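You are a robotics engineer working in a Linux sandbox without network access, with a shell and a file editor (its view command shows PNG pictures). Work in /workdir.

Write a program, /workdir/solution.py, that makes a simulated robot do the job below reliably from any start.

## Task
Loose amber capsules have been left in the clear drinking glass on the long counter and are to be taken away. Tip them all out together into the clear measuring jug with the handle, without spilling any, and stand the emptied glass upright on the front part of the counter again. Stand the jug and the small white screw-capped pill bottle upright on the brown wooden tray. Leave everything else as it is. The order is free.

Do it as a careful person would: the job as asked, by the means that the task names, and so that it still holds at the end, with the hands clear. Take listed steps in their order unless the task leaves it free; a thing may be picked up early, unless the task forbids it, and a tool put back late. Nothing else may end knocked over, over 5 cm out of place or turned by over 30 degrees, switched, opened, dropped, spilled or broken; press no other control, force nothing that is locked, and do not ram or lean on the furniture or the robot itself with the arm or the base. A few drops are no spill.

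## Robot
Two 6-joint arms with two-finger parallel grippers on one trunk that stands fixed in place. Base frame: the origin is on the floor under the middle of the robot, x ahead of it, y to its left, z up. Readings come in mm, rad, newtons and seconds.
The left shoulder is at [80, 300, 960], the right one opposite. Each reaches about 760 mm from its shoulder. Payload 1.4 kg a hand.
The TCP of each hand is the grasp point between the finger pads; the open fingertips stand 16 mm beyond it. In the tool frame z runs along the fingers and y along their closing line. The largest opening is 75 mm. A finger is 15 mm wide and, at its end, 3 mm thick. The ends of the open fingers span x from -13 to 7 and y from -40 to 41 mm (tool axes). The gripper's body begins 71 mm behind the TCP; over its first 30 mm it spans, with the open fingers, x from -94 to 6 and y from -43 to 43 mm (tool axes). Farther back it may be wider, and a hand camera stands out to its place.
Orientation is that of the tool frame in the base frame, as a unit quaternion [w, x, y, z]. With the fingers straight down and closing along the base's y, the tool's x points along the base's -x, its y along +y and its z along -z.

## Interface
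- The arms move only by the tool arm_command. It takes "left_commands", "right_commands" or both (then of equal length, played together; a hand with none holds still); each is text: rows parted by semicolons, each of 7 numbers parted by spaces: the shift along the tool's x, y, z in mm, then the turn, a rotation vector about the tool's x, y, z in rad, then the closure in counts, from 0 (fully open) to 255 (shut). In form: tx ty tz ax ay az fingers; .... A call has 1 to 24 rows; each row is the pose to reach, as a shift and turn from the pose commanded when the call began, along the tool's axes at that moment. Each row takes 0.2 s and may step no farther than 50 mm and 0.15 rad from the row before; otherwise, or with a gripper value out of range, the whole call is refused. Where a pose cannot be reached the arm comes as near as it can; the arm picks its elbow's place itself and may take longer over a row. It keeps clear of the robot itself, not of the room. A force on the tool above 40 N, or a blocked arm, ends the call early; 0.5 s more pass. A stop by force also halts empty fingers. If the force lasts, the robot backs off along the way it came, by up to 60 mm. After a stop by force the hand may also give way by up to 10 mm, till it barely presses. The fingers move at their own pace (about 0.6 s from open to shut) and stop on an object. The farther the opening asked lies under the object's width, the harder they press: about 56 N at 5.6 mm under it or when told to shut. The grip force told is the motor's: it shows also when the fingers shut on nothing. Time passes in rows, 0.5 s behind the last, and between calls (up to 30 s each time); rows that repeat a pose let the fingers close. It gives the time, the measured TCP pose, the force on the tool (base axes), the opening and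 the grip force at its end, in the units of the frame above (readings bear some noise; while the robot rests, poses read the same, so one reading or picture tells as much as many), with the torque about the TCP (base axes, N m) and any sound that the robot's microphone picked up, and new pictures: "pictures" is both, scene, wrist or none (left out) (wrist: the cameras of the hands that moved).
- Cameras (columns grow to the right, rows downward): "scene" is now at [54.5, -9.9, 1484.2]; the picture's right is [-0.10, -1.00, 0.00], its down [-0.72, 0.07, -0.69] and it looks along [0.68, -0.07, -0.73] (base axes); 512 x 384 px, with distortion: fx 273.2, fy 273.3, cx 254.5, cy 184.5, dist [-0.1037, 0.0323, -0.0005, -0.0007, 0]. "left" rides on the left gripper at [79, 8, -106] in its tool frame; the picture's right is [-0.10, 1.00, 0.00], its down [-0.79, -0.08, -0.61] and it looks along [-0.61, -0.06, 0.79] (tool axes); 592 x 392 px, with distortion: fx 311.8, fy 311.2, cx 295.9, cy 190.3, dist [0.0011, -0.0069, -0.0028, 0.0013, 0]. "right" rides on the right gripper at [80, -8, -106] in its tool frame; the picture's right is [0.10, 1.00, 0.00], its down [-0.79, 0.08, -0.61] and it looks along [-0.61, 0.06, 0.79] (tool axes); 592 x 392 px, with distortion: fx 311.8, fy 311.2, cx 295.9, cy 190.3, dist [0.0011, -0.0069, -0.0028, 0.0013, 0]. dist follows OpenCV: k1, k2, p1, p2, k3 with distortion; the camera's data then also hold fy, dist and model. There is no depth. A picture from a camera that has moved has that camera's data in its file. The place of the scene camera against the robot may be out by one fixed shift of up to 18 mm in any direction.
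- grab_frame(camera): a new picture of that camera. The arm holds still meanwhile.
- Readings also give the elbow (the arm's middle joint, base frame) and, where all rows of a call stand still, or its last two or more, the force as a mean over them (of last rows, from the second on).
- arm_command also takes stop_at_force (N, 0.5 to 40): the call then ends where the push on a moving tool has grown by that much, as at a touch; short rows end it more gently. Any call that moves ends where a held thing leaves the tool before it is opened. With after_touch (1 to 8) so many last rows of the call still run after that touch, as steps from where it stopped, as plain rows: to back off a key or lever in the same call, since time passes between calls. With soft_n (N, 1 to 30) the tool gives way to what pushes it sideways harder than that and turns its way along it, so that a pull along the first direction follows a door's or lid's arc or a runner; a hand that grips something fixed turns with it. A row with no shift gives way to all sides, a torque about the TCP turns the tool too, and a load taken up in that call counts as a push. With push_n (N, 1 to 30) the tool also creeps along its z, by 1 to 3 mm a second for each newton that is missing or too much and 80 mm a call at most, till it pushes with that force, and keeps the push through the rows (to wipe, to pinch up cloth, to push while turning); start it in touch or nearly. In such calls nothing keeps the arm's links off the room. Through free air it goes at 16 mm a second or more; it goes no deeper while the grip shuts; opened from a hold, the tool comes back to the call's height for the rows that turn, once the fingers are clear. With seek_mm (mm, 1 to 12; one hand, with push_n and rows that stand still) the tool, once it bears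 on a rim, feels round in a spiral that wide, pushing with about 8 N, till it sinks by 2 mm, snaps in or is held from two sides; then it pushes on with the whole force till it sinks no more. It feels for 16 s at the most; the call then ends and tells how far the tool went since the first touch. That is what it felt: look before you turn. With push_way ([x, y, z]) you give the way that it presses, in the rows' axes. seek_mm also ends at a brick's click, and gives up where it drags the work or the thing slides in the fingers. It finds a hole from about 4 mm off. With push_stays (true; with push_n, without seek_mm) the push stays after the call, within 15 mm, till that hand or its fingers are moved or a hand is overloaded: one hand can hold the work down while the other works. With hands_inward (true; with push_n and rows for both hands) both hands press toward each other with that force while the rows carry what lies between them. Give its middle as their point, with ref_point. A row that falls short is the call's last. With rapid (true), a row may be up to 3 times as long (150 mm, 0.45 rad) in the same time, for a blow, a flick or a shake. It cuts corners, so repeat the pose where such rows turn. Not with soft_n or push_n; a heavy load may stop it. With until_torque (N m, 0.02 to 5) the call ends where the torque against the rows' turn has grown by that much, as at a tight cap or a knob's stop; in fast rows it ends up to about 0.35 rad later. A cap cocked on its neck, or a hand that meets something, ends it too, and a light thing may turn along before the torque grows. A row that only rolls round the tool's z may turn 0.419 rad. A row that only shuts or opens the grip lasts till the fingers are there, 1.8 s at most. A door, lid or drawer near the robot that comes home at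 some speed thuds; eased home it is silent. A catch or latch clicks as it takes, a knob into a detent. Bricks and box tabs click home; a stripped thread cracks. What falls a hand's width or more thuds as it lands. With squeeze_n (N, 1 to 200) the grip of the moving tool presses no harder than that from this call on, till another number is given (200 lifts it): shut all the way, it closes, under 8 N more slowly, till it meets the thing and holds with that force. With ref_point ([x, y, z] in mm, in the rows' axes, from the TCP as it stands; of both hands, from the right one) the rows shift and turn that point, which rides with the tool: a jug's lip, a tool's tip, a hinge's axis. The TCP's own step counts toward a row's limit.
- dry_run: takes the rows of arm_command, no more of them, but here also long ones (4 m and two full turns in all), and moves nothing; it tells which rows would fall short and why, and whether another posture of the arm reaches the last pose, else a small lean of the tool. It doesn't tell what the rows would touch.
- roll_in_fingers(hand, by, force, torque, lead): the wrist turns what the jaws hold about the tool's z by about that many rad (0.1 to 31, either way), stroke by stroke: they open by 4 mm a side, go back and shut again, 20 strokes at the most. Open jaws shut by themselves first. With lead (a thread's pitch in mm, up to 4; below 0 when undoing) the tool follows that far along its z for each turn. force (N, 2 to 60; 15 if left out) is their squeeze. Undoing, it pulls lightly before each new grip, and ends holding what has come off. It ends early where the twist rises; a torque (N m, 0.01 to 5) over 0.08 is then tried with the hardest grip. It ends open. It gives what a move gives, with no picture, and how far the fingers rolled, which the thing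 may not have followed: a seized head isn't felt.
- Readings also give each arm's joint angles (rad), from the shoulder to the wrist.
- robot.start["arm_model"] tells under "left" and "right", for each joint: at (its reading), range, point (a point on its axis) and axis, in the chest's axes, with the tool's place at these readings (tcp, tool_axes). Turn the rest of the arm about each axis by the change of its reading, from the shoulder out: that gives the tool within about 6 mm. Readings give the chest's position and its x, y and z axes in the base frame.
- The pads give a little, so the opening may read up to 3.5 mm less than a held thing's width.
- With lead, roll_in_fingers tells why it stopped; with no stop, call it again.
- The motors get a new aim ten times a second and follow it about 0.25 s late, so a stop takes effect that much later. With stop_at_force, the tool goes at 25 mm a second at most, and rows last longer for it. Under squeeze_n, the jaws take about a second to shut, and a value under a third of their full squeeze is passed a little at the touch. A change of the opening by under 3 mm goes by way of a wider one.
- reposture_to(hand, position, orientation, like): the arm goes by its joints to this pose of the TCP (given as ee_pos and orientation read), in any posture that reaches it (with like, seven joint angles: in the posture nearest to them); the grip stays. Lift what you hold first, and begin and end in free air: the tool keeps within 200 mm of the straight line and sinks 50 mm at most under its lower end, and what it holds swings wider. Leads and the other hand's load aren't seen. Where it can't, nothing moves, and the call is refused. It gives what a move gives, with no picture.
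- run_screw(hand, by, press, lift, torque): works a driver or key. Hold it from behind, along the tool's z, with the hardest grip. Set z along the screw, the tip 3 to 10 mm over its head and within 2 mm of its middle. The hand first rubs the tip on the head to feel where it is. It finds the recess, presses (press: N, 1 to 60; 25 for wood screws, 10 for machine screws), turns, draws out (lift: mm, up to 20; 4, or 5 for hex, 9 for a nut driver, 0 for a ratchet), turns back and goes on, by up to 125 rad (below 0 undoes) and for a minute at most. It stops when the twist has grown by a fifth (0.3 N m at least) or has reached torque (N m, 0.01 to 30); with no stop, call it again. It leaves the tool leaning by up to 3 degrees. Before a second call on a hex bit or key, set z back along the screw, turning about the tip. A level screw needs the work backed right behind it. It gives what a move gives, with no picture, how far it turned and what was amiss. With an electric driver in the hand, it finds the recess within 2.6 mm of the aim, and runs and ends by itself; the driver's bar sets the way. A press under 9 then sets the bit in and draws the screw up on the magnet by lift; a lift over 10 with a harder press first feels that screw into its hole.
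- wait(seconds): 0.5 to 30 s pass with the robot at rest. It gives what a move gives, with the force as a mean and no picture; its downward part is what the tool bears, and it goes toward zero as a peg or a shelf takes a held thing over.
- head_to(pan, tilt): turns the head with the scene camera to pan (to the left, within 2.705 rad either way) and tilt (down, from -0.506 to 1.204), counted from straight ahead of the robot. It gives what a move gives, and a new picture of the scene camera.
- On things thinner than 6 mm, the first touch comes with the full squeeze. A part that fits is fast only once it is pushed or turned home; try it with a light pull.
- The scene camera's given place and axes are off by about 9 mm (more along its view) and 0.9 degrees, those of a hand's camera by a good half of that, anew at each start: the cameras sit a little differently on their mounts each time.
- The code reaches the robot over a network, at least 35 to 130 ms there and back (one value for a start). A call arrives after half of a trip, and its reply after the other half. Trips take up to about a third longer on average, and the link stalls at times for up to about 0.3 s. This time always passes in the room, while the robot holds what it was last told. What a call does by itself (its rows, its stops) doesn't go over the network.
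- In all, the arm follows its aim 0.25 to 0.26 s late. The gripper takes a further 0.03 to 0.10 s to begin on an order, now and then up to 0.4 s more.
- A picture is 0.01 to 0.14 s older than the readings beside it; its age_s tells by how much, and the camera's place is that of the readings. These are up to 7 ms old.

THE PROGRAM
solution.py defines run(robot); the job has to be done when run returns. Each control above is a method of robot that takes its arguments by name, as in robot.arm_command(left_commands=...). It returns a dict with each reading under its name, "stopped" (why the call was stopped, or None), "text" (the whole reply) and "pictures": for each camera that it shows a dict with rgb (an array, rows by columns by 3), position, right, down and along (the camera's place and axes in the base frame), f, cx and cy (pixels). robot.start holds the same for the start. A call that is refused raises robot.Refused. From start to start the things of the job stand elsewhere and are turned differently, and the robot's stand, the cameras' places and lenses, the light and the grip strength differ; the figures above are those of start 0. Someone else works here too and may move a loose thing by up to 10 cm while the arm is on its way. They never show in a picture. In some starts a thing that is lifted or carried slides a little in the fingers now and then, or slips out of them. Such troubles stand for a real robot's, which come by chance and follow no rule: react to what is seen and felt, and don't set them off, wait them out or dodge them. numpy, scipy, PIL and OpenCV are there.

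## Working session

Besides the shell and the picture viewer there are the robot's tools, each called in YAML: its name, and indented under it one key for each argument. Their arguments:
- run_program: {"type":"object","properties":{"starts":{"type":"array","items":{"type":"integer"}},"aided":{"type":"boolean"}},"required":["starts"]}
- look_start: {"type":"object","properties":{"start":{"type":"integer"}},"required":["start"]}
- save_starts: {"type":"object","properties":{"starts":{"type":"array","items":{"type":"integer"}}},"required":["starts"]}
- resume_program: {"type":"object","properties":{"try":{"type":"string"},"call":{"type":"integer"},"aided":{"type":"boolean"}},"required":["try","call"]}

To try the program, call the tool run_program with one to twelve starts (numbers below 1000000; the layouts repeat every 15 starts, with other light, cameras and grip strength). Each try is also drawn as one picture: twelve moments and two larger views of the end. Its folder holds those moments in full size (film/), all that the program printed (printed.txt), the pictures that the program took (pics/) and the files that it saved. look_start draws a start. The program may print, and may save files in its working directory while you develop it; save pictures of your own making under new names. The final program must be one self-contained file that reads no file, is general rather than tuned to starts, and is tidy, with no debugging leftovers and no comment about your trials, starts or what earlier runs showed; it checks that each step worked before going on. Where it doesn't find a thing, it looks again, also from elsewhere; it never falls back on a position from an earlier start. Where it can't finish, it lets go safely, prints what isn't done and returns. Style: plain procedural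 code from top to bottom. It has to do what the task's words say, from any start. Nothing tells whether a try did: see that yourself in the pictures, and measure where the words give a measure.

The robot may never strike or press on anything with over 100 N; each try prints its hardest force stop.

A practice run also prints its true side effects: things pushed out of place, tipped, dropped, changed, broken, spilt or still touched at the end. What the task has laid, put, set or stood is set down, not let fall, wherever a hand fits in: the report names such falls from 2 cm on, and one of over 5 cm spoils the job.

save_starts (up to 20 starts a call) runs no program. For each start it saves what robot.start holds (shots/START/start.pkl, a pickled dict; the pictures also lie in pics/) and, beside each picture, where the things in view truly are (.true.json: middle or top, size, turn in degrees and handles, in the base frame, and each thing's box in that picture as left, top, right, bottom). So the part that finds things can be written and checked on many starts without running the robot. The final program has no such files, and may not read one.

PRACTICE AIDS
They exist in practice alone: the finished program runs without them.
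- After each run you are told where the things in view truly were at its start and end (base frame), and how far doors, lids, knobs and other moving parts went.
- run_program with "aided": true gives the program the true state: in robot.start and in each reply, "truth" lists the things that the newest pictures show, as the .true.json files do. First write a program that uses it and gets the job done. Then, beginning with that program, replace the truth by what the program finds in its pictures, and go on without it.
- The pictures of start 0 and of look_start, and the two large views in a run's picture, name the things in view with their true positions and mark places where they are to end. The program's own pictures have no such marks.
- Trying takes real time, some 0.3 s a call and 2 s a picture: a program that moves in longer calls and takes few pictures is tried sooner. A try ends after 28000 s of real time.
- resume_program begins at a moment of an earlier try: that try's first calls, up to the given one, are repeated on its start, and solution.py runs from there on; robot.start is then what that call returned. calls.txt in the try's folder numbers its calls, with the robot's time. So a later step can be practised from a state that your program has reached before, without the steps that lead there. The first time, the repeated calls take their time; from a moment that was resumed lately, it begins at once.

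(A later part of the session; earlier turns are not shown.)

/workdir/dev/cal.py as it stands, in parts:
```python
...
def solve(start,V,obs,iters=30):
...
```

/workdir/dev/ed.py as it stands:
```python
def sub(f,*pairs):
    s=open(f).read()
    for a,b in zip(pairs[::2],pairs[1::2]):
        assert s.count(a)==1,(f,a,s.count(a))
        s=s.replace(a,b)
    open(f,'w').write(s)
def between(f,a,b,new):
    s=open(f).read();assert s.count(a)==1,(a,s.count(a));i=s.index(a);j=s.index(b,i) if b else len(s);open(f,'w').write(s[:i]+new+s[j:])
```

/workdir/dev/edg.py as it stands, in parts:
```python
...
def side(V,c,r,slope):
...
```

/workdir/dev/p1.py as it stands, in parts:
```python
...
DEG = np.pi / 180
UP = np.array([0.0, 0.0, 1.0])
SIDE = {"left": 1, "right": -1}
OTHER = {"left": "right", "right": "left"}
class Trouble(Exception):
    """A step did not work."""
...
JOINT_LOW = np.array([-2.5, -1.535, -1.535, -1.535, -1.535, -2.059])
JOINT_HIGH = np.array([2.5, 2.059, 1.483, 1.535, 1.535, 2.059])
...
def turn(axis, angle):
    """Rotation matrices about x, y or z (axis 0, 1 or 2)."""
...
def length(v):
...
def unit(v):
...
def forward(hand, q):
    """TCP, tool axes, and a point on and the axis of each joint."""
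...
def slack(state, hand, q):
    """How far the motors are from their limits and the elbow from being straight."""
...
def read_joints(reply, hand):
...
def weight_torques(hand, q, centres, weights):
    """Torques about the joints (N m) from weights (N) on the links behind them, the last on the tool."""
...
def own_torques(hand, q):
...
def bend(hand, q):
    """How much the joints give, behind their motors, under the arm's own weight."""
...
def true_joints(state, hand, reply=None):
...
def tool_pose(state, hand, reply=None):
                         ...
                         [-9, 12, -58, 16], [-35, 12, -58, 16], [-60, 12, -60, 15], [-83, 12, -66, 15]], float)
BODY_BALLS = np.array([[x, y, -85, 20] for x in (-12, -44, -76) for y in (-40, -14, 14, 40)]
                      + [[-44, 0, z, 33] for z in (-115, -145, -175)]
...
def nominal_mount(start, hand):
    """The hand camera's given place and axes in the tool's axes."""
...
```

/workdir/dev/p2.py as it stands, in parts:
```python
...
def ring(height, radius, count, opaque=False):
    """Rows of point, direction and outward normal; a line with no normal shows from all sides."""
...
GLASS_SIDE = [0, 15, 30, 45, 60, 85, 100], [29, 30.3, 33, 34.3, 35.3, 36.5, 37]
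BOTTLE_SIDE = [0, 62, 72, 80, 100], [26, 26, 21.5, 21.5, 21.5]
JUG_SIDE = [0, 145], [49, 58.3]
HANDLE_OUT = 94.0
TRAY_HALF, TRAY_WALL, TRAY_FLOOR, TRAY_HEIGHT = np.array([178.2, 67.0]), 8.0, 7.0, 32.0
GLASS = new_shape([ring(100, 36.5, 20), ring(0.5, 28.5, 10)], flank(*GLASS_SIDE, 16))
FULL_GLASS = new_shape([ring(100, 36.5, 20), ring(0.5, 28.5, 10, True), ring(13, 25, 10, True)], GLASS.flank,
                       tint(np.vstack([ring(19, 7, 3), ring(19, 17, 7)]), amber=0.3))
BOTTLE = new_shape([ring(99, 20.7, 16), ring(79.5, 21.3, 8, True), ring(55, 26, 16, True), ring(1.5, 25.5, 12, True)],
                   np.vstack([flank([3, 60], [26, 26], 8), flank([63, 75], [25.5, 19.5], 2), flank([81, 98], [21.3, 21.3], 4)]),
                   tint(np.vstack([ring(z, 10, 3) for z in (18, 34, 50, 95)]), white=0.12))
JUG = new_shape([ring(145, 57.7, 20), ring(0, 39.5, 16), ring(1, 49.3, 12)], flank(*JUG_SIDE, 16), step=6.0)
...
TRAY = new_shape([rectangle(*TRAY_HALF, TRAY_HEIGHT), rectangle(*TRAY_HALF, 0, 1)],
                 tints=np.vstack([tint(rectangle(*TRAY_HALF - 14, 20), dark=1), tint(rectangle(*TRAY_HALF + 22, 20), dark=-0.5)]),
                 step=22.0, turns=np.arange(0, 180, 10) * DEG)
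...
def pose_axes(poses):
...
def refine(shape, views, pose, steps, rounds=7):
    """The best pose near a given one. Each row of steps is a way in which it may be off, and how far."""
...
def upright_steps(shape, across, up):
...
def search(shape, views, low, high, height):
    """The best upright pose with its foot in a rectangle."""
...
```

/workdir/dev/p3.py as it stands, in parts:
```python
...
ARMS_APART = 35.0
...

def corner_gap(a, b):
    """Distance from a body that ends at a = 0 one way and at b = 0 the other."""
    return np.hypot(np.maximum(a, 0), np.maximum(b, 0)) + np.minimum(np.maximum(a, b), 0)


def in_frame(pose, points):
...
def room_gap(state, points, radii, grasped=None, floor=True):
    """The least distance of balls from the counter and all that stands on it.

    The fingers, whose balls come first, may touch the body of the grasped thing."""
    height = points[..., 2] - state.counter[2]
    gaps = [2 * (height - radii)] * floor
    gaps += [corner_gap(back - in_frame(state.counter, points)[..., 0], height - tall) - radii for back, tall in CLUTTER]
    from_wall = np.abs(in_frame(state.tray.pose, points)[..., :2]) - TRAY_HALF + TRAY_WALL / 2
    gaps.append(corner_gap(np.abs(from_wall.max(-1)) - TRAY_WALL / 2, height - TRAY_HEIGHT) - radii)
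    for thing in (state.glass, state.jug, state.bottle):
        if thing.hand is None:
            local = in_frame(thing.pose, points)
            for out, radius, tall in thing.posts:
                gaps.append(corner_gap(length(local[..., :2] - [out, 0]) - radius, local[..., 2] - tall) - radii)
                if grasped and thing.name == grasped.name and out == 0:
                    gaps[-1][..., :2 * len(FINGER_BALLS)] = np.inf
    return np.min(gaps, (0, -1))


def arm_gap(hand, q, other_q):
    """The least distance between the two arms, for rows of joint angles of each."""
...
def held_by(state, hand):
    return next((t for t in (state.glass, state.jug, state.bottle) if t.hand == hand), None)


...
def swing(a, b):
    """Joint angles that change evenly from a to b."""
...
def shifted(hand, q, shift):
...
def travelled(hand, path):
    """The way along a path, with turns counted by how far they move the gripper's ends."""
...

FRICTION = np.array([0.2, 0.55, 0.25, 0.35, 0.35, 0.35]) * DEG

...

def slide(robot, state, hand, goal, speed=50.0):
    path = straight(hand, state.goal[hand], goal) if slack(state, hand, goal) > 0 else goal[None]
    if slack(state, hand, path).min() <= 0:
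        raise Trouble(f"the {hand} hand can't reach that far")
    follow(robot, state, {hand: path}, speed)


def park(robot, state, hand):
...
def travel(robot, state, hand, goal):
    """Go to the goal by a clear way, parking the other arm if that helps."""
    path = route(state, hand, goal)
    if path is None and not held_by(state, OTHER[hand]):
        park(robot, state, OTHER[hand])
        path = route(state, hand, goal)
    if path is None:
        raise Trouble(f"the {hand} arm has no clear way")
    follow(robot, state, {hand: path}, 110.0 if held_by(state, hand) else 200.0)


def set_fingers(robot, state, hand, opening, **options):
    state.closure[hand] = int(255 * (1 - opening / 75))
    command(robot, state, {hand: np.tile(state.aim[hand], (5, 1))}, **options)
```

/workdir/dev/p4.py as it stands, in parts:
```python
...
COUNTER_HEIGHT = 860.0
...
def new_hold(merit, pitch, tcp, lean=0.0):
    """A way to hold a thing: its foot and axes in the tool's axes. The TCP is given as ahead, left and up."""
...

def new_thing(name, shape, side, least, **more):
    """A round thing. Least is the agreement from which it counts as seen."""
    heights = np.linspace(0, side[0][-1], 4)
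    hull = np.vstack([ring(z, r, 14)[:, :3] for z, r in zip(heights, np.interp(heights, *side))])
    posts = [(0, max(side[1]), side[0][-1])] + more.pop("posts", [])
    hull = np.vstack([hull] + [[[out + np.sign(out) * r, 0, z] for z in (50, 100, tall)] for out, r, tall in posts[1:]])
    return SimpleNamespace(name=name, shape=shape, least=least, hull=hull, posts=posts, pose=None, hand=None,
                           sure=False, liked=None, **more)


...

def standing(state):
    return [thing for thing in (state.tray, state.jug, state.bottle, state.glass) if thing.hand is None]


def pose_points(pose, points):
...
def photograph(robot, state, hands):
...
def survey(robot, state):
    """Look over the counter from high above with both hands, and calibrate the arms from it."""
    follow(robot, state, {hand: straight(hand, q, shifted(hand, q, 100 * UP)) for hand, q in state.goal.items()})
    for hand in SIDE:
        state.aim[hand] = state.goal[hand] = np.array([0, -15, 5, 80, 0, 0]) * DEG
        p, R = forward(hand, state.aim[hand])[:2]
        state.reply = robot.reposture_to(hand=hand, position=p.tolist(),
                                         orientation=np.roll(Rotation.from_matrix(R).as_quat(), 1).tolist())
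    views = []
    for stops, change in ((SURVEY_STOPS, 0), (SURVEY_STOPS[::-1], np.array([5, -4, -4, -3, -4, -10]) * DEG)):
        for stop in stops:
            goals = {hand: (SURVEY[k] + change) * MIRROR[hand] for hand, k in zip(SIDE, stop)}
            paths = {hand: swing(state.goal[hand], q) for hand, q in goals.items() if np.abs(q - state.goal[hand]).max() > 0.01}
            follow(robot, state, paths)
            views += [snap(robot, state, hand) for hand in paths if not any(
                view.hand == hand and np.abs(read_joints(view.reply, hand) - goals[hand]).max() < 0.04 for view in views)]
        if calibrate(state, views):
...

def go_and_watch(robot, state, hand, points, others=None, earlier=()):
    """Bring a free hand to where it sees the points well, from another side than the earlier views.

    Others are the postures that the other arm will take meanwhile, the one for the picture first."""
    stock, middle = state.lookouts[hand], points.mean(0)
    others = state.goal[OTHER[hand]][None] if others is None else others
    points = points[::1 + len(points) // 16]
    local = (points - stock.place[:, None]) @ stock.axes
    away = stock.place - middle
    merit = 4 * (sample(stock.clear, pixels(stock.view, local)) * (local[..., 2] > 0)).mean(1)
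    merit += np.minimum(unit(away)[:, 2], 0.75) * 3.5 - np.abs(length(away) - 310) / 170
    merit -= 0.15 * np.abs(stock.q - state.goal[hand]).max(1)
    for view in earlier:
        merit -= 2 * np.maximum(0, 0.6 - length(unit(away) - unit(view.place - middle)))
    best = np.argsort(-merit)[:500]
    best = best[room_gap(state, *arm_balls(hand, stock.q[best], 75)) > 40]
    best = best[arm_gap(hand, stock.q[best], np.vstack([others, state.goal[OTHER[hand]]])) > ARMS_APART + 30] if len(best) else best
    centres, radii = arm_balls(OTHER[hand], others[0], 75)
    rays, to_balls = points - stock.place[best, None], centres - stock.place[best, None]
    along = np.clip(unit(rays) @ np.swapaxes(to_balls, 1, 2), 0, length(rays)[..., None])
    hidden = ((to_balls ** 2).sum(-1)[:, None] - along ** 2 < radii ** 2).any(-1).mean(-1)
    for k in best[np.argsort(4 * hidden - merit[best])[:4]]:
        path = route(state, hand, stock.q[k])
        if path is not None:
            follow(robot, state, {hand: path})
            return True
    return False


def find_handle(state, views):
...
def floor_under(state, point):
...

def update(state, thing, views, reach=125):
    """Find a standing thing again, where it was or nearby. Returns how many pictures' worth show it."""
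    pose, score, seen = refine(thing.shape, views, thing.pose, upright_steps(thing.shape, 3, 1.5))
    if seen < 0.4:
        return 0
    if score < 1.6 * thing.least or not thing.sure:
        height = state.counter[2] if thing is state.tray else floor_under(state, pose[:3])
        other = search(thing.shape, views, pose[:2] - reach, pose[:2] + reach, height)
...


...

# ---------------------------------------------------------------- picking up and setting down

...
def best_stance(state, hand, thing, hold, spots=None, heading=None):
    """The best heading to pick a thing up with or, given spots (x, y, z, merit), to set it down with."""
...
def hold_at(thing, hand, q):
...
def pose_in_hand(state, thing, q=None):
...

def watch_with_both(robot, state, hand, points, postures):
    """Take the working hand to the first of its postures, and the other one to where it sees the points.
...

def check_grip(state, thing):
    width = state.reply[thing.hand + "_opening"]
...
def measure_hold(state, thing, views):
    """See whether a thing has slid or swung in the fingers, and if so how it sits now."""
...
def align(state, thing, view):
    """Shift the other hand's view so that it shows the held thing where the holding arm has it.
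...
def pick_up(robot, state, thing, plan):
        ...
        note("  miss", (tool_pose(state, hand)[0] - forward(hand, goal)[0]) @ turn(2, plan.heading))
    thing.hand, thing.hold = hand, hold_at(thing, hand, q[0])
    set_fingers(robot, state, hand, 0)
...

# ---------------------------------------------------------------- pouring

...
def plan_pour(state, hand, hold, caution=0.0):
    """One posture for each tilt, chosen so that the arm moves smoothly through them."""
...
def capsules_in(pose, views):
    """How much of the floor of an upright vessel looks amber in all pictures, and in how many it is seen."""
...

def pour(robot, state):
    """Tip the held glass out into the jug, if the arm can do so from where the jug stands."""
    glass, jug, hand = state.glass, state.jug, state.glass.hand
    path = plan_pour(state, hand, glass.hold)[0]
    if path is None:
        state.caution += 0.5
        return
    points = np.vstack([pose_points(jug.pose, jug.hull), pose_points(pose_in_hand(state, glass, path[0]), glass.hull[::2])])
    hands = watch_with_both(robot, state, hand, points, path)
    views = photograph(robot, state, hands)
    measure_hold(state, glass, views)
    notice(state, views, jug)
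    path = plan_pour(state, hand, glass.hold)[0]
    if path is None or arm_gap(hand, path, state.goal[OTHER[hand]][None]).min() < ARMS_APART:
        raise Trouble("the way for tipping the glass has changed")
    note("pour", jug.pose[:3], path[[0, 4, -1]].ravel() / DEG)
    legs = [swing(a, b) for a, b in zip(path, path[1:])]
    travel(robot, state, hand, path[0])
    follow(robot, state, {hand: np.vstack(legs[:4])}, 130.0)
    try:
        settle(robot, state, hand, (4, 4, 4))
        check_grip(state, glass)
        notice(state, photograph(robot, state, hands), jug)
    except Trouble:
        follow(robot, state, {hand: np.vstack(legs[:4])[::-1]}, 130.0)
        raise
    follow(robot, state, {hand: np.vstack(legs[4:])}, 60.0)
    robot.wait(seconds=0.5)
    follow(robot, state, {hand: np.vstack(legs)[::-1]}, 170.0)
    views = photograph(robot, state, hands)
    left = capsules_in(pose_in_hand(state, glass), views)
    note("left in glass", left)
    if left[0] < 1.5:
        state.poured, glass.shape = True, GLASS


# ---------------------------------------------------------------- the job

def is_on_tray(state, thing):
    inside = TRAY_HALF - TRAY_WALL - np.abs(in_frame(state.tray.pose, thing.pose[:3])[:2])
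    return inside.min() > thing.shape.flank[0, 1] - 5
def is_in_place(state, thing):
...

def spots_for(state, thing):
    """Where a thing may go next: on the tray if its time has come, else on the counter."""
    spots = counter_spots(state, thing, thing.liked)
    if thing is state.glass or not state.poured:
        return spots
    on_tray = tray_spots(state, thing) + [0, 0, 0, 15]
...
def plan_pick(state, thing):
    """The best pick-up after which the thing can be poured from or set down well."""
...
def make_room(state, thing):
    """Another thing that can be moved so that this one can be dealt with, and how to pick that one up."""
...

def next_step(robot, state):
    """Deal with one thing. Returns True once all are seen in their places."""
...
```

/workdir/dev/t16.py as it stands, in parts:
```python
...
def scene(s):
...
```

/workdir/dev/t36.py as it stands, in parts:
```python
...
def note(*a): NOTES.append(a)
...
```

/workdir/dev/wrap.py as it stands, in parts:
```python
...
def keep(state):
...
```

```bash
cd /workdir/dev; python3 - <<'E'
from ed import *
between('p3.py','FRICTION = np.array','def slide(','''FRICTION = np.array([0.2, 0.19, 0.3, 0.12, 0.26, 0.3]) * DEG
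FRICTION_PER_NM = np.array([0, 0.05, 0, 0.25, 0.73, 0]) * DEG
SOFTNESS = np.array([0.78, 0.78, 0.78, 5.7, 5.7, 5.7]) * DEG  # how far the motors give under 1 N m of load


def motor_aims(state, hand, rows):
    """Aims that bring the joints to these angles in spite of their offsets, their friction and the load."""
    thing, aims = held_by(state, hand), []
    for q in rows:
        state.way[hand] = np.clip(state.way[hand] + (q - state.goal[hand]) / (0.15 * DEG), -1, 1)
        state.goal[hand] = q
        load = np.zeros(6)
        if thing and thing.lifted:
            p, R = forward(hand, q)[:2]
            centre = p + R @ (thing.hold.foot + 0.42 * thing.posts[0][2] * thing.hold.axes[:, 2])
            load = weight_torques(hand, q, np.tile(centre, (6, 1)), [0] * 5 + [thing.weight])
        friction = FRICTION + FRICTION_PER_NM * np.abs(own_torques(hand, q) + load)
        aims.append(q - state.errors[hand][:6] - bend(hand, q) - SOFTNESS * load + friction * state.way[hand])
    return np.array(aims)


def take_aim(robot, state, hand, aim):
    p, R = forward(hand, aim)[:2]
    state.reply = robot.reposture_to(hand=hand, position=p.tolist(),
                                     orientation=np.roll(Rotation.from_matrix(R).as_quat(), 1).tolist())
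    state.aim[hand] = aim


def command(robot, state, aims):
    """One call with rows of motor angles for one hand or both."""
    aims, texts = {hand: np.clip(rows, JOINT_LOW + 0.01, JOINT_HIGH - 0.01) for hand, rows in aims.items()}, {}
    for hand, rows in aims.items():
        p0, R0 = forward(hand, state.aim[hand])[:2]
        p, R = forward(hand, rows)[:2]
        steps = np.c_[(p - p0) @ R0, Rotation.from_matrix(R0.T @ R).as_rotvec()]
        texts[hand + "_commands"] = ";".join(" ".join(f"{v:.4f}" for v in step) + f" {state.closure[hand]}"
                                             for step in steps)
    try:
        reply = robot.arm_command(**texts)
    except robot.Refused:
        state.goal.update({hand: true_joints(state, hand) for hand in aims})
        raise
    state.reply = {**reply, **{hand + "_way": state.way[hand] for hand in SIDE}}
    state.aim.update({hand: rows[-1] for hand, rows in aims.items()})
    if reply["stopped"] or "out of reach" in reply["text"]:
        note("STOP", reply["text"])
        state.views = []
        for thing in state.things + [state.tray]:
            thing.sure = False
        for hand in aims:
            state.aim[hand], state.goal[hand] = read_joints(reply, hand), true_joints(state, hand)
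            state.way[hand] = np.zeros(6)
        for hand in aims if "commanded pose is now the measured one" not in reply["text"] else ():
            take_aim(robot, state, hand, state.aim[hand])
        raise Trouble(reply["stopped"] or "a move fell short")


def has_slid(state, thing):
    return abs(state.reply[thing.hand + "_opening"] - thing.width) > 3


def follow(robot, state, paths, speed=200.0, carried=None):
    """Move one hand or both along their paths, starting and stopping gently and minding a carried thing."""
    ways = {hand: travelled(hand, path) + 1e-6 * np.arange(len(path)) for hand, path in paths.items()}
    rows = max(way[-1] for way in ways.values()) / (0.2 * speed)
    calls = 1 + int(rows / (6 if carried else 19))
    pace = np.ones(3 + int(rows / calls))
    pace[[0, -1]] = 0.4
    for k in range(calls):
        share = (k + np.cumsum(np.r_[pace, 0]) / pace.sum()) / calls
        points = {hand: np.column_stack([np.interp(share * ways[hand][-1], ways[hand], q) for q in path.T])
                  for hand, path in paths.items()}
        command(robot, state, {hand: motor_aims(state, hand, points[hand]) for hand in paths})
        if carried and has_slid(state, carried):
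            raise Trouble(f"the {carried.name} has slid in the fingers")


def settle(robot, state, hand, within=(2.5, 2.5, 2.5)):
    """Nudge the joints until the tool lies this near its goal, along the tool's axes."""
    goal, trim = state.goal[hand], np.zeros(6)
    p, R, points, axes = forward(hand, goal)
    slopes = np.cross(axes, p - points).T
    for attempt in range(7):
        miss = goal - true_joints(state, hand)
        if (np.abs(slopes @ miss @ R) < within).all() and np.abs(miss).max() < 1.2 * DEG:
            return
        # The wrist makes up for what is too small a step for the arm's sticky joints.
        step = np.where(np.r_[np.abs(miss[:3]) < 0.3 * DEG, [False] * 3], 0, miss)
        step[3:5] += np.linalg.solve(slopes[:, 3:5].T @ slopes[:, 3:5] + 40 ** 2 * np.eye(2),
                                     slopes[:, 3:5].T @ slopes @ (miss - step))
        trim = np.clip(0.7 * trim + 0.6 * step + 0.4 * (step - miss) * (step != 0), -1.5 * DEG, 1.5 * DEG)
        state.way[hand] = np.where(np.abs(step) > 0.1 * DEG, np.sign(step), 0.3 * state.way[hand])
        command(robot, state, {hand: motor_aims(state, hand, [goal, goal]) + trim})
    if length(slopes @ (goal - true_joints(state, hand))) > 8:
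        raise Trouble(f"the {hand} hand doesn't get to its place")


''')
sub('p3.py','''    follow(robot, state, {hand: path}, 110.0 if held_by(state, hand) else 200.0)
''','''    follow(robot, state, {hand: path}, 110.0 if held_by(state, hand) else 200.0, held_by(state, hand))
''','''def set_fingers(robot, state, hand, opening, **options):
    state.closure[hand] = int(255 * (1 - opening / 75))
    command(robot, state, {hand: np.tile(state.aim[hand], (5, 1))}, **options)
''','''def set_fingers(robot, state, hand, opening):
    state.closure[hand] = int(255 * (1 - opening / 75))
    state.way[hand] = 0.3 * state.way[hand]
    command(robot, state, {hand: motor_aims(state, hand, [state.goal[hand]] * 5)})
''','''    for thing in (state.glass, state.jug, state.bottle):
        if thing.hand is None:''','''    for thing in things(state):
        if thing.hand is None:''',
'''    return next((t for t in (state.glass, state.jug, state.bottle) if t.hand == hand), None)''','''    return next((thing for thing in things(state) if thing.hand == hand), None)''',
'''def corner_gap(a, b):''','''def things(state):
    return [state.glass, state.jug, state.bottle]


def corner_gap(a, b):''','for thing in state.things + [state.tray]:','for thing in things(state) + [state.tray]:')
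sub('p1.py','[[x, y, -85, 20] for x','[[x, y, -88, 20] for x')
E
```

```text
(no output)
```

```bash
cd /workdir/dev; python3 - <<'E'
from ed import *
between('p3.py','def settle(','def slide(','''def settle(robot, state, hand, within=(2.5, 2.5, 2.5)):
    """Nudge the joints until the tool lies this near its goal, along the tool's axes."""
    goal = target = state.goal[hand]
    p, R, points, axes = forward(hand, goal)
    slopes, trim = np.cross(axes, p - points).T, np.zeros(6)
    for attempt in range(7):
        q = true_joints(state, hand)
        if (np.abs(slopes @ (goal - q) @ R) < within).all() and np.abs(goal - q).max() < 1.2 * DEG:
            return
        trim = np.clip(trim + 0.4 * (target - q), -1.2 * DEG, 1.2 * DEG)
        # The wrist makes up for what is too small a step for the arm's sticky joints.
        target = np.where(np.r_[np.abs(goal - q)[:3] < 0.3 * DEG, [False] * 3], q, goal)
        target[3:5] += np.linalg.solve(slopes[:, 3:5].T @ slopes[:, 3:5] + 40 ** 2 * np.eye(2),
                                       slopes[:, 3:5].T @ slopes @ (goal - target))
        state.way[hand] = np.where(np.abs(target - q) > 0.1 * DEG, np.sign(target - q), 0.3 * state.way[hand])
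        command(robot, state, {hand: motor_aims(state, hand, [goal, goal]) + target - goal + trim})
    if length(slopes @ (goal - true_joints(state, hand))) > 8:
        raise Trouble(f"the {hand} hand doesn't get to its place")


''')

# ---- p4
between('p4.py','def new_thing(','def standing(','''def new_thing(name, shape, side, least, extra_posts=(), **more):
    """A round thing. Least is the agreement from which it counts as seen.

    Posts are upright cylinders (how far out, radius, height) that cover it."""
    heights = np.linspace(0, side[0][-1], 4)
    hull = [ring(z, r, 14)[:, :3] for z, r in zip(heights, np.interp(heights, *side))]
    hull += [[[out + np.sign(out) * r, 0, z] for z in (50, 100, tall)] for out, r, tall in extra_posts]
    return SimpleNamespace(name=name, shape=shape, least=least, hull=np.vstack(hull), pose=None, hand=None, sure=False,
                           posts=[(0, max(side[1]), side[0][-1]), *extra_posts], misses=0, liked=None, **more)


def new_state(start):
    state = SimpleNamespace(reply=start, views=[], poured=False, pours=0, caution=1.0, troubles=0,
                            chance=np.random.default_rng(0), counter=np.array([400, 0, COUNTER_HEIGHT, 0, 0, 0]))
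    state.mounts = {hand: nominal_mount(start, hand) for hand in SIDE}
    state.errors = {hand: np.zeros(12) for hand in SIDE}
    state.widest = {hand: start[hand + "_opening"] for hand in SIDE}
    state.aim, state.goal = ({hand: read_joints(start, hand) for hand in SIDE} for _ in range(2))
    state.way = {hand: np.zeros(6) for hand in SIDE}
    state.closure = {hand: 0 for hand in SIDE}
    holds = [new_hold(0, 31, [-5, 0, 42]), new_hold(-0.3, 36, [-5, 0, 42]), new_hold(-0.8, 43, [-7, 0, 42])]
    state.glass = new_thing("glass", FULL_GLASS, GLASS_SIDE, 0.13, weight=2.6, holds=holds,
                            opening=75, widths=(56, 74.5), standoff=[-80, 0, 12])
    holds = [new_hold(merit, pitch, [-1, 0, 46]) for merit, pitch in ((-0.5, 31), (-0.2, 38), (0, 46), (-0.2, 56))]
    state.bottle = new_thing("bottle", BOTTLE, BOTTLE_SIDE, 0.15, weight=1.5, holds=holds,
                             opening=75, widths=(32, 56), standoff=[-65, 0, 30])
    holds = [new_hold(merit, pitch, [4, 56 * side, 123], -3.7 * side) for side in (1, -1)
             for merit, pitch in ((-0.6, 28), (-0.2, 37), (0, 46), (0, 56))]
    state.jug = new_thing("jug", JUG, JUG_SIDE, 0.12, [(72, 14, 146), (HANDLE_OUT, 13, 146), (-58, 14, 145)],
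                          weight=1.8, holds=holds, opening=48, widths=(0.6, 12), standoff=[-40, 0, 70])
    state.tray = SimpleNamespace(name="tray", shape=TRAY, least=0.35, hull=TRAY.lines[::4, :3], pose=None, hand=None,
                                 sure=False, misses=0)
    return state


''')
sub('p4.py','''        state.aim[hand] = state.goal[hand] = np.array([0, -15, 5, 80, 0, 0]) * DEG
        p, R = forward(hand, state.aim[hand])[:2]
        state.reply = robot.reposture_to(hand=hand, position=p.tolist(),
                                         orientation=np.roll(Rotation.from_matrix(R).as_quat(), 1).tolist())
''','''        state.goal[hand] = np.array([0, -15, 5, 80, 0, 0]) * DEG
        take_aim(robot, state, hand, state.goal[hand])
''','''def go_and_watch(robot, state, hand, points, others=None, earlier=()):
    """Bring a free hand to where it sees the points well, from another side than the earlier views.

    Others are the postures that the other arm will take meanwhile, the one for the picture first."""
''','''def go_and_watch(robot, state, hand, points, others=None, earlier=(), across=np.zeros(3)):
    """Bring a free hand to where it sees the points well, from another side than the earlier views.

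    Others are the postures that the other arm will take meanwhile, the one for the picture first.
    Across is a direction that should lie square to the view."""
''','''    merit -= 0.15 * np.abs(stock.q - state.goal[hand]).max(1)
''','''    merit -= 0.15 * np.abs(stock.q - state.goal[hand]).max(1) + 4 * (unit(away) @ across) ** 2
    merit += unit(local.mean(1))[:, 2] + state.chance.normal(0, 0.04 * state.troubles, len(merit))
''')
between('p4.py','def update(','# ---------------------------------------------------------------- picking','''def is_possible(state, thing, point):
    """Whether a thing could stand there: on the counter, and not in another thing."""
    others = [other for other in things(state) if other.sure and other.hand is None and other.name != thing.name]
    apart = thing is state.tray or all(length(point[:2] - other.pose[:2]) > 50 for other in others)
    return apart and in_frame(state.counter, point)[0] > 5


def update(state, thing, views, around=None, reach=125):
    """Find a standing thing again, where it was or nearby. Returns how many pictures' worth show it."""
    fits = [refine(thing.shape, views, thing.pose, upright_steps(thing.shape, across, 1.5)) for across in (2.5, 7)]
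    pose, score, seen = fits[int(fits[1][1] > 1.08 * fits[0][1])]
    if seen < 0.4 and around is None:
        return 0
    least = 0.7 * thing.least
    if score < 1.6 * thing.least or not thing.sure:
        around = thing.pose if around is None else around
        height = state.counter[2] if thing is state.tray else floor_under(state, around[:3])
        other = search(thing.shape, views, around[:2] - reach, around[:2] + reach, height)
        note("     other", other[0][:3] - pose[:3], other[1], other[2])
        if is_possible(state, thing, other[0][:3]) and other[1] > max(1.25 * score + 0.02, thing.least):
            pose, score, seen = other
    note("  ", thing.name, pose[:3] - thing.pose[:3], score, seen)
    if score < least and seen < 0.8:
        return 0
    if score < least or length(pose[:2] - thing.pose[:2]) > 14:
        thing.sure = False
    if score >= least:
        thing.pose = pose if thing is state.tray else np.r_[pose[:5], thing.pose[5]]
    return seen * (score >= least)


def notice(state, views, *needed):
    """Update all standing things from new pictures. The needed ones must be seen where they were."""
    state.views = views
    for thing in standing(state):
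        if thing.misses < 2 and not update(state, thing, views) and thing in needed:
            thing.sure = False
    for thing in needed:
        if not thing.sure:
            raise Trouble(f"the {thing.name} isn't seen where it was")


def look_for(robot, state, thing):
    """Make sure where a thing stands, with more pictures from other sides until it is clear."""
    free, last_known = [hand for hand in SIDE if not held_by(state, hand)], thing.pose
    for attempt in range(8):
        aimed_at = thing.pose
        seen = update(state, thing, state.views, last_known, 125 if attempt < 4 else 300) if state.views else 0
        confirmed = seen > 1.3 and length(thing.pose[:2] - aimed_at[:2]) < 14
        if confirmed and (thing is not state.jug or find_handle(state, state.views) or attempt >= 4):
            note("found", thing.name, thing.pose[:3], thing.pose[5] / DEG)
            thing.sure, thing.misses = True, 0
            return
        if not seen:
            thing.pose = last_known
        points = pose_points(thing.pose, thing.hull * (1 if seen or attempt < 2 else [2, 2, 1]))
        hand = max(free, key=lambda hand: SIDE[hand] * (thing.pose[1] + 170 * (-1) ** attempt))
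        if go_and_watch(robot, state, hand, points, earlier=state.views):
            state.views = state.views[-4:] + photograph(robot, state, [hand])
    thing.pose, thing.misses = last_known, thing.misses + 1
    state.views = []
    raise Trouble(f"the {thing.name} isn't seen standing upright")


def look_round(robot, state):
    """Look for all things whose places are in doubt, unless they have twice been sought in vain."""
    for thing in standing(state):
        if not thing.sure and thing.misses < 2:
            look_for(robot, state, thing)


''')
between('p4.py','def watch_with_both(','def check_grip(','''def watch_with_both(robot, state, hand, points, postures, across=np.zeros(3)):
    """Take the working hand to the first of its postures, and the other one to where it sees the points.

    Returns the hands whose pictures are of use."""
    travel(robot, state, hand, postures[0])
    if go_and_watch(robot, state, OTHER[hand], points, postures, across=across):
        return [hand, OTHER[hand]]
    park(robot, state, OTHER[hand])
    return [hand]


''')
sub('p4.py','''def has_slid(state, thing):
    return abs(state.reply[thing.hand + "_opening"] - thing.width) > 3


''','')
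between('p4.py','''    thing.hand, thing.hold = hand, hold_at(thing, hand, q[0])''','# ---------------------------------------------------------------- pouring','''    thing.hand, thing.lifted = hand, False
    thing.hold = thing.first_hold = hold_at(thing, hand, q[0])
    set_fingers(robot, state, hand, 0)
    thing.width = state.reply[hand + "_opening"]
    note("  width", state.reply[hand + "_opening"], state.reply[hand + "_grasp_force"])
    check_grip(state, thing)
    thing.lifted = True
    slide(robot, state, hand, q[3], 40.0)
    note("  width", state.reply[hand + "_opening"], "lift miss", (tool_pose(state, hand)[0] - forward(hand, q[3])[0]) @ turn(2, plan.heading))
    measure_hold(state, thing, photograph(robot, state, hands))


def let_go(robot, state, thing, rise=0.0):
    """Open the fingers and draw the hand back from the thing."""
    hand = thing.hand
    thing.pose = pose_in_hand(state, thing) * [1, 1, 1, 0, 0, 1]
    thing.pose[2], thing.hand, thing.sure = floor_under(state, thing.pose[:3]), None, False
    state.views = []
    set_fingers(robot, state, hand, thing.opening)
    ahead = forward(hand, state.goal[hand])[1][:, 2]
    back = turn(2, np.arctan2(ahead[1], ahead[0])) @ thing.standoff + rise * UP
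    goals = [shifted(hand, state.goal[hand], share * back) for share in (1, 0.8, 0.6, 0.4, 0)]
    slide(robot, state, hand, next((q for q in goals if slack(state, hand, q) > 0.01), goals[-1]), 60.0)
    if thing.opening < 75:
        set_fingers(robot, state, hand, 75)


def lower(robot, state, thing, most):
    """Lower a thing in small steps until something bears it."""
    hand = thing.hand
    for step in range(int(most / 7) + 1):
        slide(robot, state, hand, shifted(hand, state.goal[hand], -7 * UP), 20.0)
        check_grip(state, thing)
        lag = tool_pose(state, hand)[0] - forward(hand, state.goal[hand])[0]
        note("    lag", lag, pose_in_hand(state, thing)[2] - state.counter[2], state.reply[hand + "_wrist_force"])
        if lag[2] > 8:
            thing.lifted, state.way[hand] = False, np.zeros(6)
            state.goal[hand] = shifted(hand, state.goal[hand], (lag[2] - 1) * UP)
            command(robot, state, {hand: motor_aims(state, hand, [state.goal[hand]] * 2)})
            return
    raise Trouble(f"the {thing.name} finds nothing to stand on")


def hover(robot, state, thing, plan):
    """Bring a thing over its spot, by what both hands see of the thing and the spot. Returns the new plan."""
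    hand, onto_tray = thing.hand, plan.foot[2] > state.counter[2] + TRAY_FLOOR / 2
    rim = pose_points(state.tray.pose, TRAY.lines[::2, :3])
    below = rim[length(rim - plan.foot) < 150] if onto_tray else plan.foot + thing.hull[:14] * 1.6
    points = np.vstack([below, pose_points(pose_in_hand(state, thing, plan.q[3]), thing.hull[::3])])
    across = pose_axes(state.tray.pose)[:, 1] * (onto_tray and thing is state.jug)
    hands = watch_with_both(robot, state, hand, points, plan.q[[3, 0, 1, 2]], across)
    for attempt in range(3):
        settle(robot, state, hand, (4, 4, 4))
        views = photograph(robot, state, hands)
        measure_hold(state, thing, views)
        views[1:] = [align(state, thing, view) for view in views[1:]]
        notice(state, views, *[state.tray] * int(onto_tray and len(hands) == 2))
        spots = spots_for(state, thing)
        plan = best_stance(state, hand, thing, thing.hold, spots[length(spots[:, :3] - plan.foot) < 18], plan.heading)
        if plan is None:
            raise Trouble(f"the spot for the {thing.name} is no longer free")
        off = pose_in_hand(state, thing)[:3] - plan.foot
        note("  hover", off)
        slide(robot, state, hand, plan.q[3])
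        if abs(off @ across) < 4.5:
            break
    return plan


def set_down(robot, state, thing):
    hand = thing.hand
    plan = best_stance(state, hand, thing, thing.hold, spots_for(state, thing))
    if plan is None:
        raise Trouble(f"there is no room within reach for the {thing.name}")
    note("put", thing.name, hand, plan.foot, plan.heading / DEG, plan.q[0] / DEG, plan.merit)
    plan = hover(robot, state, thing, plan)
    slide(robot, state, hand, shifted(hand, plan.q[0], 33 * UP), 30.0)
    settle(robot, state, hand, (2.5, 2, 2.5))
    lower(robot, state, thing, 70)
    off = pose_in_hand(state, thing)[:3] - plan.foot
    note("  down", plan.foot, off, state.reply[hand + "_wrist_force"])
    if thing is state.jug and plan.foot[2] > state.counter[2] + TRAY_FLOOR / 2 and off[2] > 12:
        thing.lifted = True
        slide(robot, state, hand, plan.q[3], 30.0)
        raise Trouble("the jug came down on the tray's rim")
    let_go(robot, state, thing)


''')
between('p4.py','def pour(robot, state):','# ---------------------------------------------------------------- the job','''def pour(robot, state):
    """Tip the held glass out into the jug, if it sits well and the arm can do so from where the jug stands."""
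    glass, jug, hand = state.glass, state.jug, state.glass.hand
    if length(glass.hold.foot - glass.first_hold.foot) > 22:
        return
    path = plan_pour(state, hand, glass.hold)[0]
    if path is None:
        state.caution += 0.5
        return
    points = np.vstack([pose_points(jug.pose, jug.hull), pose_points(pose_in_hand(state, glass, path[0]), glass.hull[::2])])
    hands = watch_with_both(robot, state, hand, points, path)
    views = photograph(robot, state, hands)
    measure_hold(state, glass, views)
    notice(state, views, jug)
    path = plan_pour(state, hand, glass.hold)[0]
    if path is None or arm_gap(hand, path, state.goal[OTHER[hand]][None]).min() < ARMS_APART:
        raise Trouble("the way for tipping the glass has changed")
    note("pour", jug.pose[:3], path[[0, 4, -1]].ravel() / DEG)
    legs = [swing(a, b) for a, b in zip(path, path[1:])]
    travel(robot, state, hand, path[0])
    follow(robot, state, {hand: np.vstack(legs[:4])}, 130.0)
    try:
        settle(robot, state, hand, (4, 4, 4))
        if has_slid(state, glass):
            raise Trouble("the glass has slid in the fingers")
        notice(state, photograph(robot, state, hands), jug)
    except Trouble:
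        follow(robot, state, {hand: np.vstack([swing(state.goal[hand], path[4]), np.vstack(legs[:4])[::-1]])}, 130.0)
        raise
    follow(robot, state, {hand: np.vstack(legs[4:])}, 60.0)
    note("  tipped", (tool_pose(state, hand)[0] - forward(hand, state.goal[hand])[0]), (true_joints(state, hand) - state.goal[hand]) / DEG)
    robot.wait(seconds=0.5)
    follow(robot, state, {hand: np.vstack(legs)[::-1]}, 170.0)
    state.pours += 1
    left = capsules_in(pose_in_hand(state, glass), photograph(robot, state, hands))
    note("left in glass", left)
    if left[0] < 1.5 or state.pours >= 3:
        state.poured, glass.shape = True, GLASS


''')
between('p4.py','def next_step(',None,'''def take_stock_of_hand(robot, state):
    """The thing that is in a hand, if any. One that has slid is looked at, and a lost one given up."""
    thing = next((thing for thing in things(state) if thing.hand), None)
    if thing and not thing.widths[0] < state.reply[thing.hand + "_opening"] < thing.widths[1]:
        let_go(robot, state, thing, 30.0 * thing.lifted)
        return None
    if thing and has_slid(state, thing):
        watched = go_and_watch(robot, state, OTHER[thing.hand], pose_points(pose_in_hand(state, thing), thing.hull))
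        measure_hold(state, thing, photograph(robot, state, [thing.hand] + [OTHER[thing.hand]] * watched))
    return thing


def can_be_done(state, thing):
    """Whether all is in sight that it takes to bring a thing to its place."""
    partner = state.tray if thing is not state.glass else thing if state.poured else state.jug
    return thing.sure and partner.sure and not is_in_place(state, thing)


def next_step(robot, state):
    """Deal with one thing. Returns False if there is none left to deal with."""
    thing = take_stock_of_hand(robot, state)
    look_round(robot, state)
    if thing is None:
        thing = next((thing for thing in things(state) if can_be_done(state, thing)), None)
        if thing is None:
            return False
        between_arms = pose_points(state.counter, np.array([105.0, 0, 0]))
        thing.liked = thing.pose[:3] if thing is state.glass else between_arms
        plan = plan_pick(state, thing)
        if plan is None:
            thing, plan = make_room(state, thing)
        pick_up(robot, state, thing, plan)
    for attempt in range(2):
        if thing is state.glass and not state.poured and state.jug.sure:
            pour(robot, state)
    set_down(robot, state, thing)
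    return True


def work(robot, state):
    """Deal with one thing after the other, until a fresh look at all of them shows nothing left to do."""
    fresh_look = False
    for step in range(18):
        try:
            if next_step(robot, state):
                fresh_look = False
            elif fresh_look:
                return
            else:
                fresh_look = True
                for thing in standing(state):
                    thing.sure = False
        except (Trouble, robot.Refused) as trouble:
            print("Trying again:", trouble)
            note("TROUBLE", trouble)
            state.troubles, fresh_look = state.troubles + 1, False


def clear_hands(robot, state):
    """Set down whatever is still held, and draw both arms back."""
    for hand in SIDE:
        try:
            if thing := held_by(state, hand):
                if thing.widths[0] < state.reply[hand + "_opening"] < thing.widths[1]:
                    lower(robot, state, thing, pose_in_hand(state, thing)[2] - state.counter[2] + 40)
                let_go(robot, state, thing)
            park(robot, state, hand)
        except (Trouble, robot.Refused) as trouble:
            print(f"The {hand} arm isn't drawn back:", trouble)


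def run(robot):
    state = new_state(robot.start)
    try:
        survey(robot, state)
    except (Trouble, robot.Refused) as trouble:
        print("Nothing is done:", trouble)
        return
    note("counter", state.counter, [state.errors[hand][:6] / DEG for hand in SIDE])
    keep(state)
    work(robot, state)
    clear_hands(robot, state)
    undone = ["the capsules aren't tipped into the jug"] * (not state.poured)
    undone += [f"the {thing.name} isn't seen standing in its place" for thing in things(state)
               if not (thing.sure and is_in_place(state, thing))]
    print("Not done: " + "; ".join(undone) if undone else "All done.")
''')
E
cat t21.py | head -50; cat t24.py | head -30
```

```text
from t16 import *
pl=pr=np.array([0,-15,5,80,0,0])*DEG
for ch,stops in((0,SURVEY_STOPS),(np.array([5, -4, -4, -3, -4, -10]) * DEG,SURVEY_STOPS[::-1])):
  for a,b in stops:
    l=SURVEY[a]+ch;r=(SURVEY[b]+ch)*MIRROR['right'];s=np.linspace(0,1,25)[:,None];L=pl+s*(l-pl);R=pr+s*(r-pr);pl,pr=l,r
    gap=min(arm_gap('left',L[k:k+1],R[k:k+1])[0] for k in range(25));c,rad=arm_balls('left',L,75);c2,_=arm_balls('right',R,75)
    print(a,b,'gap %.0f lowest %.0f'%(gap,min((c[:,:36,2]-rad[:36]).min(),(c2[:,:36,2]-rad[:36]).min())),end='; ')
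print()
for s in range(15):
    S=scene(s);S.glass.liked=S.glass.pose[:3];S.jug.liked=S.bottle.liked=np.array([S.counter[0]+105,0,0]);t=time.time()
    print(s,'G',d(plan_pick(S,S.glass)),end=' ');S.poured=True
    j=plan_pick(S,S.jug);h=hold_at(S.jug,j.hand,j.q[0]);put=best_stance(S,j.hand,S.jug,h,spots_for(S,S.jug));print('J',d(j),'->',put.foot[:2].round(),end=' ')
    S.jug.hand,S.jug.hold=j.hand,h;S.jug.pose=pose_in_hand(S,S.jug,put.q[0]);S.jug.hand=None
    b=plan_pick(S,S.bottle);print('B',d(b),'%.1fs'%(time.time()-t))
from t16 import *
S=scene(4);S.bottle.pose[:2]=[460,560];S.tray.pose[:2]=[570,-420];S.counter[0]=450
for hold,ca in ((S.glass.holds[0],0),(S.glass.holds[0],1),(S.glass.holds[2],1)):
  print('caution',ca)
  for x in range(420,680,40):
    out=[]
    for y in range(-120,281,50):
        S.jug.pose=np.array([x,y,860,0,0,np.pi]);t=time.time()
        p,c=plan_pour(S,'left',hold,ca);out.append('%5.1f'%c)
    print(x,*out,'%.2fs'%(time.time()-t))
S.counter[0]=421
for xy in ([577,27],[520,50]):
  S.jug.pose=np.array([*xy,860,0,0,189*DEG])
  print([len(pour_postures(S,'left',S.glass.holds[0],tilt,0)[0]) for tilt in TILTS])
  p,c=plan_pour(S,'left',S.glass.holds[0])
  if p is not None:
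    S.glass.hand,S.glass.hold='left',S.glass.holds[0]
    for q in p:
        P,R=forward('left',q)[:2];h=S.glass.hold;ax=R@h.axes;pts=P+R@h.foot+ring(100,37,72)[:,:3]@ax.T
        print(q/DEG,pts[pts[:,2].argmin()]-S.jug.pose[:3]-[0,0,145])
    S.glass.hand=None
```

```bash
cd /workdir/dev; python3 - <<'E'
from ed import *
sub('p4.py','''*extra_posts], misses=0, liked=None, **more)''','''*extra_posts], misses=0, tries=0, liked=None,
                           lifted=False, width=0.0, **more)''',
'''    if thing is state.glass or not state.poured:
        return spots''','''    if thing is state.glass or is_pour_ahead(state):
        return spots''',
'''def spots_for(state, thing):''','''def is_pour_ahead(state):
    return not state.poured and max(state.glass.misses, state.jug.misses) < 2 and state.glass.tries <= MOST_TRIES


def spots_for(state, thing):''',
'''def is_on_tray(state, thing):''','''MOST_TRIES = 6


def is_on_tray(state, thing):''',
'''    return thing.sure and partner.sure and not is_in_place(state, thing)''','''    return thing.sure and partner.sure and thing.tries <= MOST_TRIES and not is_in_place(state, thing)''',
'''        between_arms = pose_points''','''        thing.tries += 1
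        between_arms = pose_points''',
'''        return None
    if thing and has_slid(state, thing):''','''        return None
    if thing:
        thing.lifted = True
    if thing and has_slid(state, thing):''')
E
cat t16.py | head -30; python3 t21.py | tail -15
cat > t40.py <<'E'
from t16 import *
for s in range(15):
    S=scene(s);S.glass.liked=S.glass.pose[:3];p=plan_pick(S,S.glass)
    if p is None: print(s,None);continue
    path=plan_pour(S,p.hand,p.hold)[0];S.glass.hand,S.glass.hold,S.glass.lifted=p.hand,p.hold,True;S.goal[p.hand]=path[0]
    A=motor_aims(S,p.hand,path);print(s,p.hand,'aim end',A[-1]/DEG,'least room %.1f'%(np.minimum(A-JOINT_LOW,JOINT_HIGH-A).min()/DEG),'ff',(A-path)[-1]/DEG)
E
python3 t40.py
```

```text
from ld import *
load('1234')
note=print
lay=pickle.load(open('../tmp/lay.pkl','rb'))
st=pickle.load(open('../shots/0/start.pkl','rb'))
E={5:400,7:350,8:350,13:400}
def scene(s):
    S=new_state(st);L=lay[s]
    S.counter[0]=E.get(s) or L['counter front']['top'][0]-140
    for t,n in((S.glass,'tooth glass'),(S.bottle,'pill bottle'),(S.jug,'measuring jug'),(S.tray,'wooden tray')):
        t.pose=np.r_[L[n]['centre'][:2],860,0,0,L[n]['yaw']*DEG]
    S.jug.pose[:3]-=17*turn(2,S.jug.pose[5])[:,0]
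    S.goal={h:PARK*MIRROR[h] for h in SIDE}
    return S
def d(p): return p and f"{p.hand[0]} hd{p.heading/DEG:.0f} pitch{np.degrees(np.arcsin(-p.hold.axes[2,2])):.0f} m{p.merit:.1f} @{p.foot[:2].round()}"
if __name__=='__main__':
  for s in range(15):
    S=scene(s);t=time.time()
    g=plan_glass(S);print(s,'glass',d(g),'%.1fs'%(time.time()-t))
    if g and s in(1,3,12): print(plan_pour(S,g.hand,g.hold)[0]/DEG)
    t=time.time();sp=jug_spots(S);j=plan_carry(S,S.jug,sp)
    if j:
        h=hold_at(S.jug,j.hand,j.q[0]);put=best_stance(S,j.hand,S.jug,h,sp);print('   jug',d(j),'->',d(put),'%.1fs'%(time.time()-t))
        S.jug.hand,S.jug.hold=j.hand,h;S.jug.pose=pose_in_hand(S,S.jug,put.q[0]);S.jug.hand=None
    b=plan_carry(S,S.bottle,tray_spots(S,S.bottle));print('   bottle',d(b))
0 G l hd37 pitch31 m-3.7 @[540. 190.] J r hd54 pitch37 m14.2 @[562.  37.] -> [ 520. -422.] B l hd-7 pitch38 m14.5 @[452. 252.] 2.0s
1 G l hd-13 pitch31 m-2.4 @[487. 202.] J r hd31 pitch46 m14.7 @[499.  79.] -> [ 451. -313.] B l hd8 pitch38 m14.4 @[561. 463.] 2.6s
2 G l hd-10 pitch31 m-2.6 @[591. 209.] J r hd24 pitch28 m12.3 @[602.  70.] -> [ 586. -334.] B l hd-17 pitch31 m13.8 @[621. 325.] 1.3s
3 G l hd-10 pitch31 m-2.5 @[592. 204.] J r hd34 pitch37 m13.8 @[552.  38.] -> [ 584. -155.] B l hd14 pitch38 m-0.9 @[620. 440.] 2.0s
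4 G l hd-13 pitch31 m-2.5 @[589. 173.] J r hd33 pitch37 m13.8 @[569.  32.] -> [ 570. -393.] B l hd11 pitch31 m13.2 @[446. 377.] 1.8s
5 G l hd-11 pitch31 m-2.4 @[544. 208.] J r hd36 pitch37 m14.4 @[537.  50.] -> [ 467. -345.] B l hd13 pitch31 m14.3 @[546. 409.] 2.2s
6 G l hd-12 pitch31 m-2.4 @[560. 193.] J r hd14 pitch46 m13.6 @[517.  10.] -> [ 563. -416.] B l hd4 pitch38 m-0.5 @[547. 338.] 2.7s
7 G l hd-21 pitch31 m-2.4 @[487. 139.] J r hd14 pitch46 m14.4 @[523.   8.] -> [ 476. -324.] B l hd17 pitch38 m14.4 @[431. 411.] 3.3s
8 G l hd-8 pitch31 m-2.4 @[511. 233.] J r hd31 pitch37 m14.6 @[512.  90.] -> [ 501. -365.] B l hd19 pitch38 m14.6 @[538. 467.] 3.3s
9 G l hd-7 pitch31 m-2.3 @[507. 245.] J r hd53 pitch37 m14.2 @[500. 107.] -> [ 497. -400.] B l hd12 pitch38 m14.2 @[539. 404.] 3.3s
10 G l hd-10 pitch31 m-2.5 @[619. 200.] J r hd3 pitch37 m12.7 @[570.  25.] -> [ 624. -203.] B l hd12 pitch31 m14.5 @[597. 413.] 1.4s
11 G l hd-15 pitch31 m-2.3 @[426. 201.] J r hd41 pitch46 m14.8 @[461.  54.] -> [ 464. -307.] B l hd7 pitch38 m14.4 @[458. 346.] 3.4s
12 G l hd-23 pitch31 m-2.6 @[529.  98.] J r hd58 pitch46 m13.4 @[532. -51.] -> [ 528. -469.] B l hd13 pitch38 m-1.2 @[513. 402.] 3.2s
13 G l hd-7 pitch31 m-2.4 @[563. 240.] J r hd58 pitch37 m13.9 @[527.  61.] -> [ 469. -361.] B l hd12 pitch31 m14.5 @[557. 404.] 3.0s
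14 G l hd-6 pitch31 m-2.7 @[560. 249.] J r hd52 pitch37 m14.1 @[597.  34.] -> [ 502. -316.] B l hd16 pitch38 m14.6 @[464. 419.] 1.8s
0 left aim end [-42.19  44.31 -35.85  31.97  71.03 112.81] least room 5.2 ff [-0.2  -0.8  -1.26 -1.97  2.62  0.55]
1 left aim end [ -10.     29.1   -12.85   38.74  -70.78 -108.96] least room 9.0 ff [ 0.2  -0.66 -0.62 -1.56 -3.11 -0.46]
2 left aim end [-36.98  52.64 -50.81  38.19  70.86 113.21] least room 4.8 ff [-0.2  -0.84 -1.26 -1.99  2.6   0.55]
3 left aim end [ -12.98   48.76  -45.56   47.92  -74.6  -101.47] least room 13.2 ff [ 0.2  -0.78 -1.2  -1.47 -3.04  0.05]
4 left aim end [ -13.52   46.37  -39.23   32.    -70.47 -114.12] least room 3.9 ff [ 0.2  -0.82 -1.27 -2.03 -2.56 -0.55]
5 left aim end [ -12.24   36.53  -22.81   27.87  -71.48 -111.7 ] least room 6.3 ff [ 0.2  -0.74 -1.26 -1.92 -2.67 -0.55]
6 left aim end [ -17.16   37.46  -24.37   28.65  -71.54 -111.54] least room 6.4 ff [ 0.2  -0.75 -1.26 -1.91 -2.68 -0.55]
7 left aim end [ -17.09   39.13  -27.2    29.94  -71.6  -111.39] least room 6.6 ff [ 0.2  -0.76 -1.26 -1.9  -2.68 -0.55]
8 left aim end [  -8.37   33.89  -20.3    48.07  -70.98 -107.35] least room 10.6 ff [ 0.2  -0.68 -0.59 -1.32 -3.3  -0.41]
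9 left aim end [-40.78  28.45 -11.58  42.89  70.55 109.33] least room 8.6 ff [-0.2  -0.64 -0.6  -1.41  3.24  0.41]
10 left aim end [-42.59  49.68 -45.58  37.08  71.35 112.04] least room 5.9 ff [-0.2  -0.83 -1.25 -1.93  2.66  0.55]
11 left aim end [ -14.03   26.11   -8.1    42.19  -70.65 -108.9 ] least room 9.1 ff [ 0.2  -0.62 -0.6  -1.39 -3.25 -0.41]
12 left aim end [ -22.61   53.38  -52.34   39.75  -71.19 -112.43] least room 5.5 ff [ 0.2  -0.84 -1.25 -1.95 -2.64 -0.55]
13 left aim end [-42.84  33.02 -17.15  25.9   71.54 111.55] least room 6.4 ff [-0.2  -0.72 -1.26 -1.91  2.68  0.55]
14 left aim end [ -12.42   56.95  -58.63   37.39  -72.79 -112.68] least room 5.3 ff [ 0.2  -0.86 -1.25 -2.   -2.43 -0.6 ]
```

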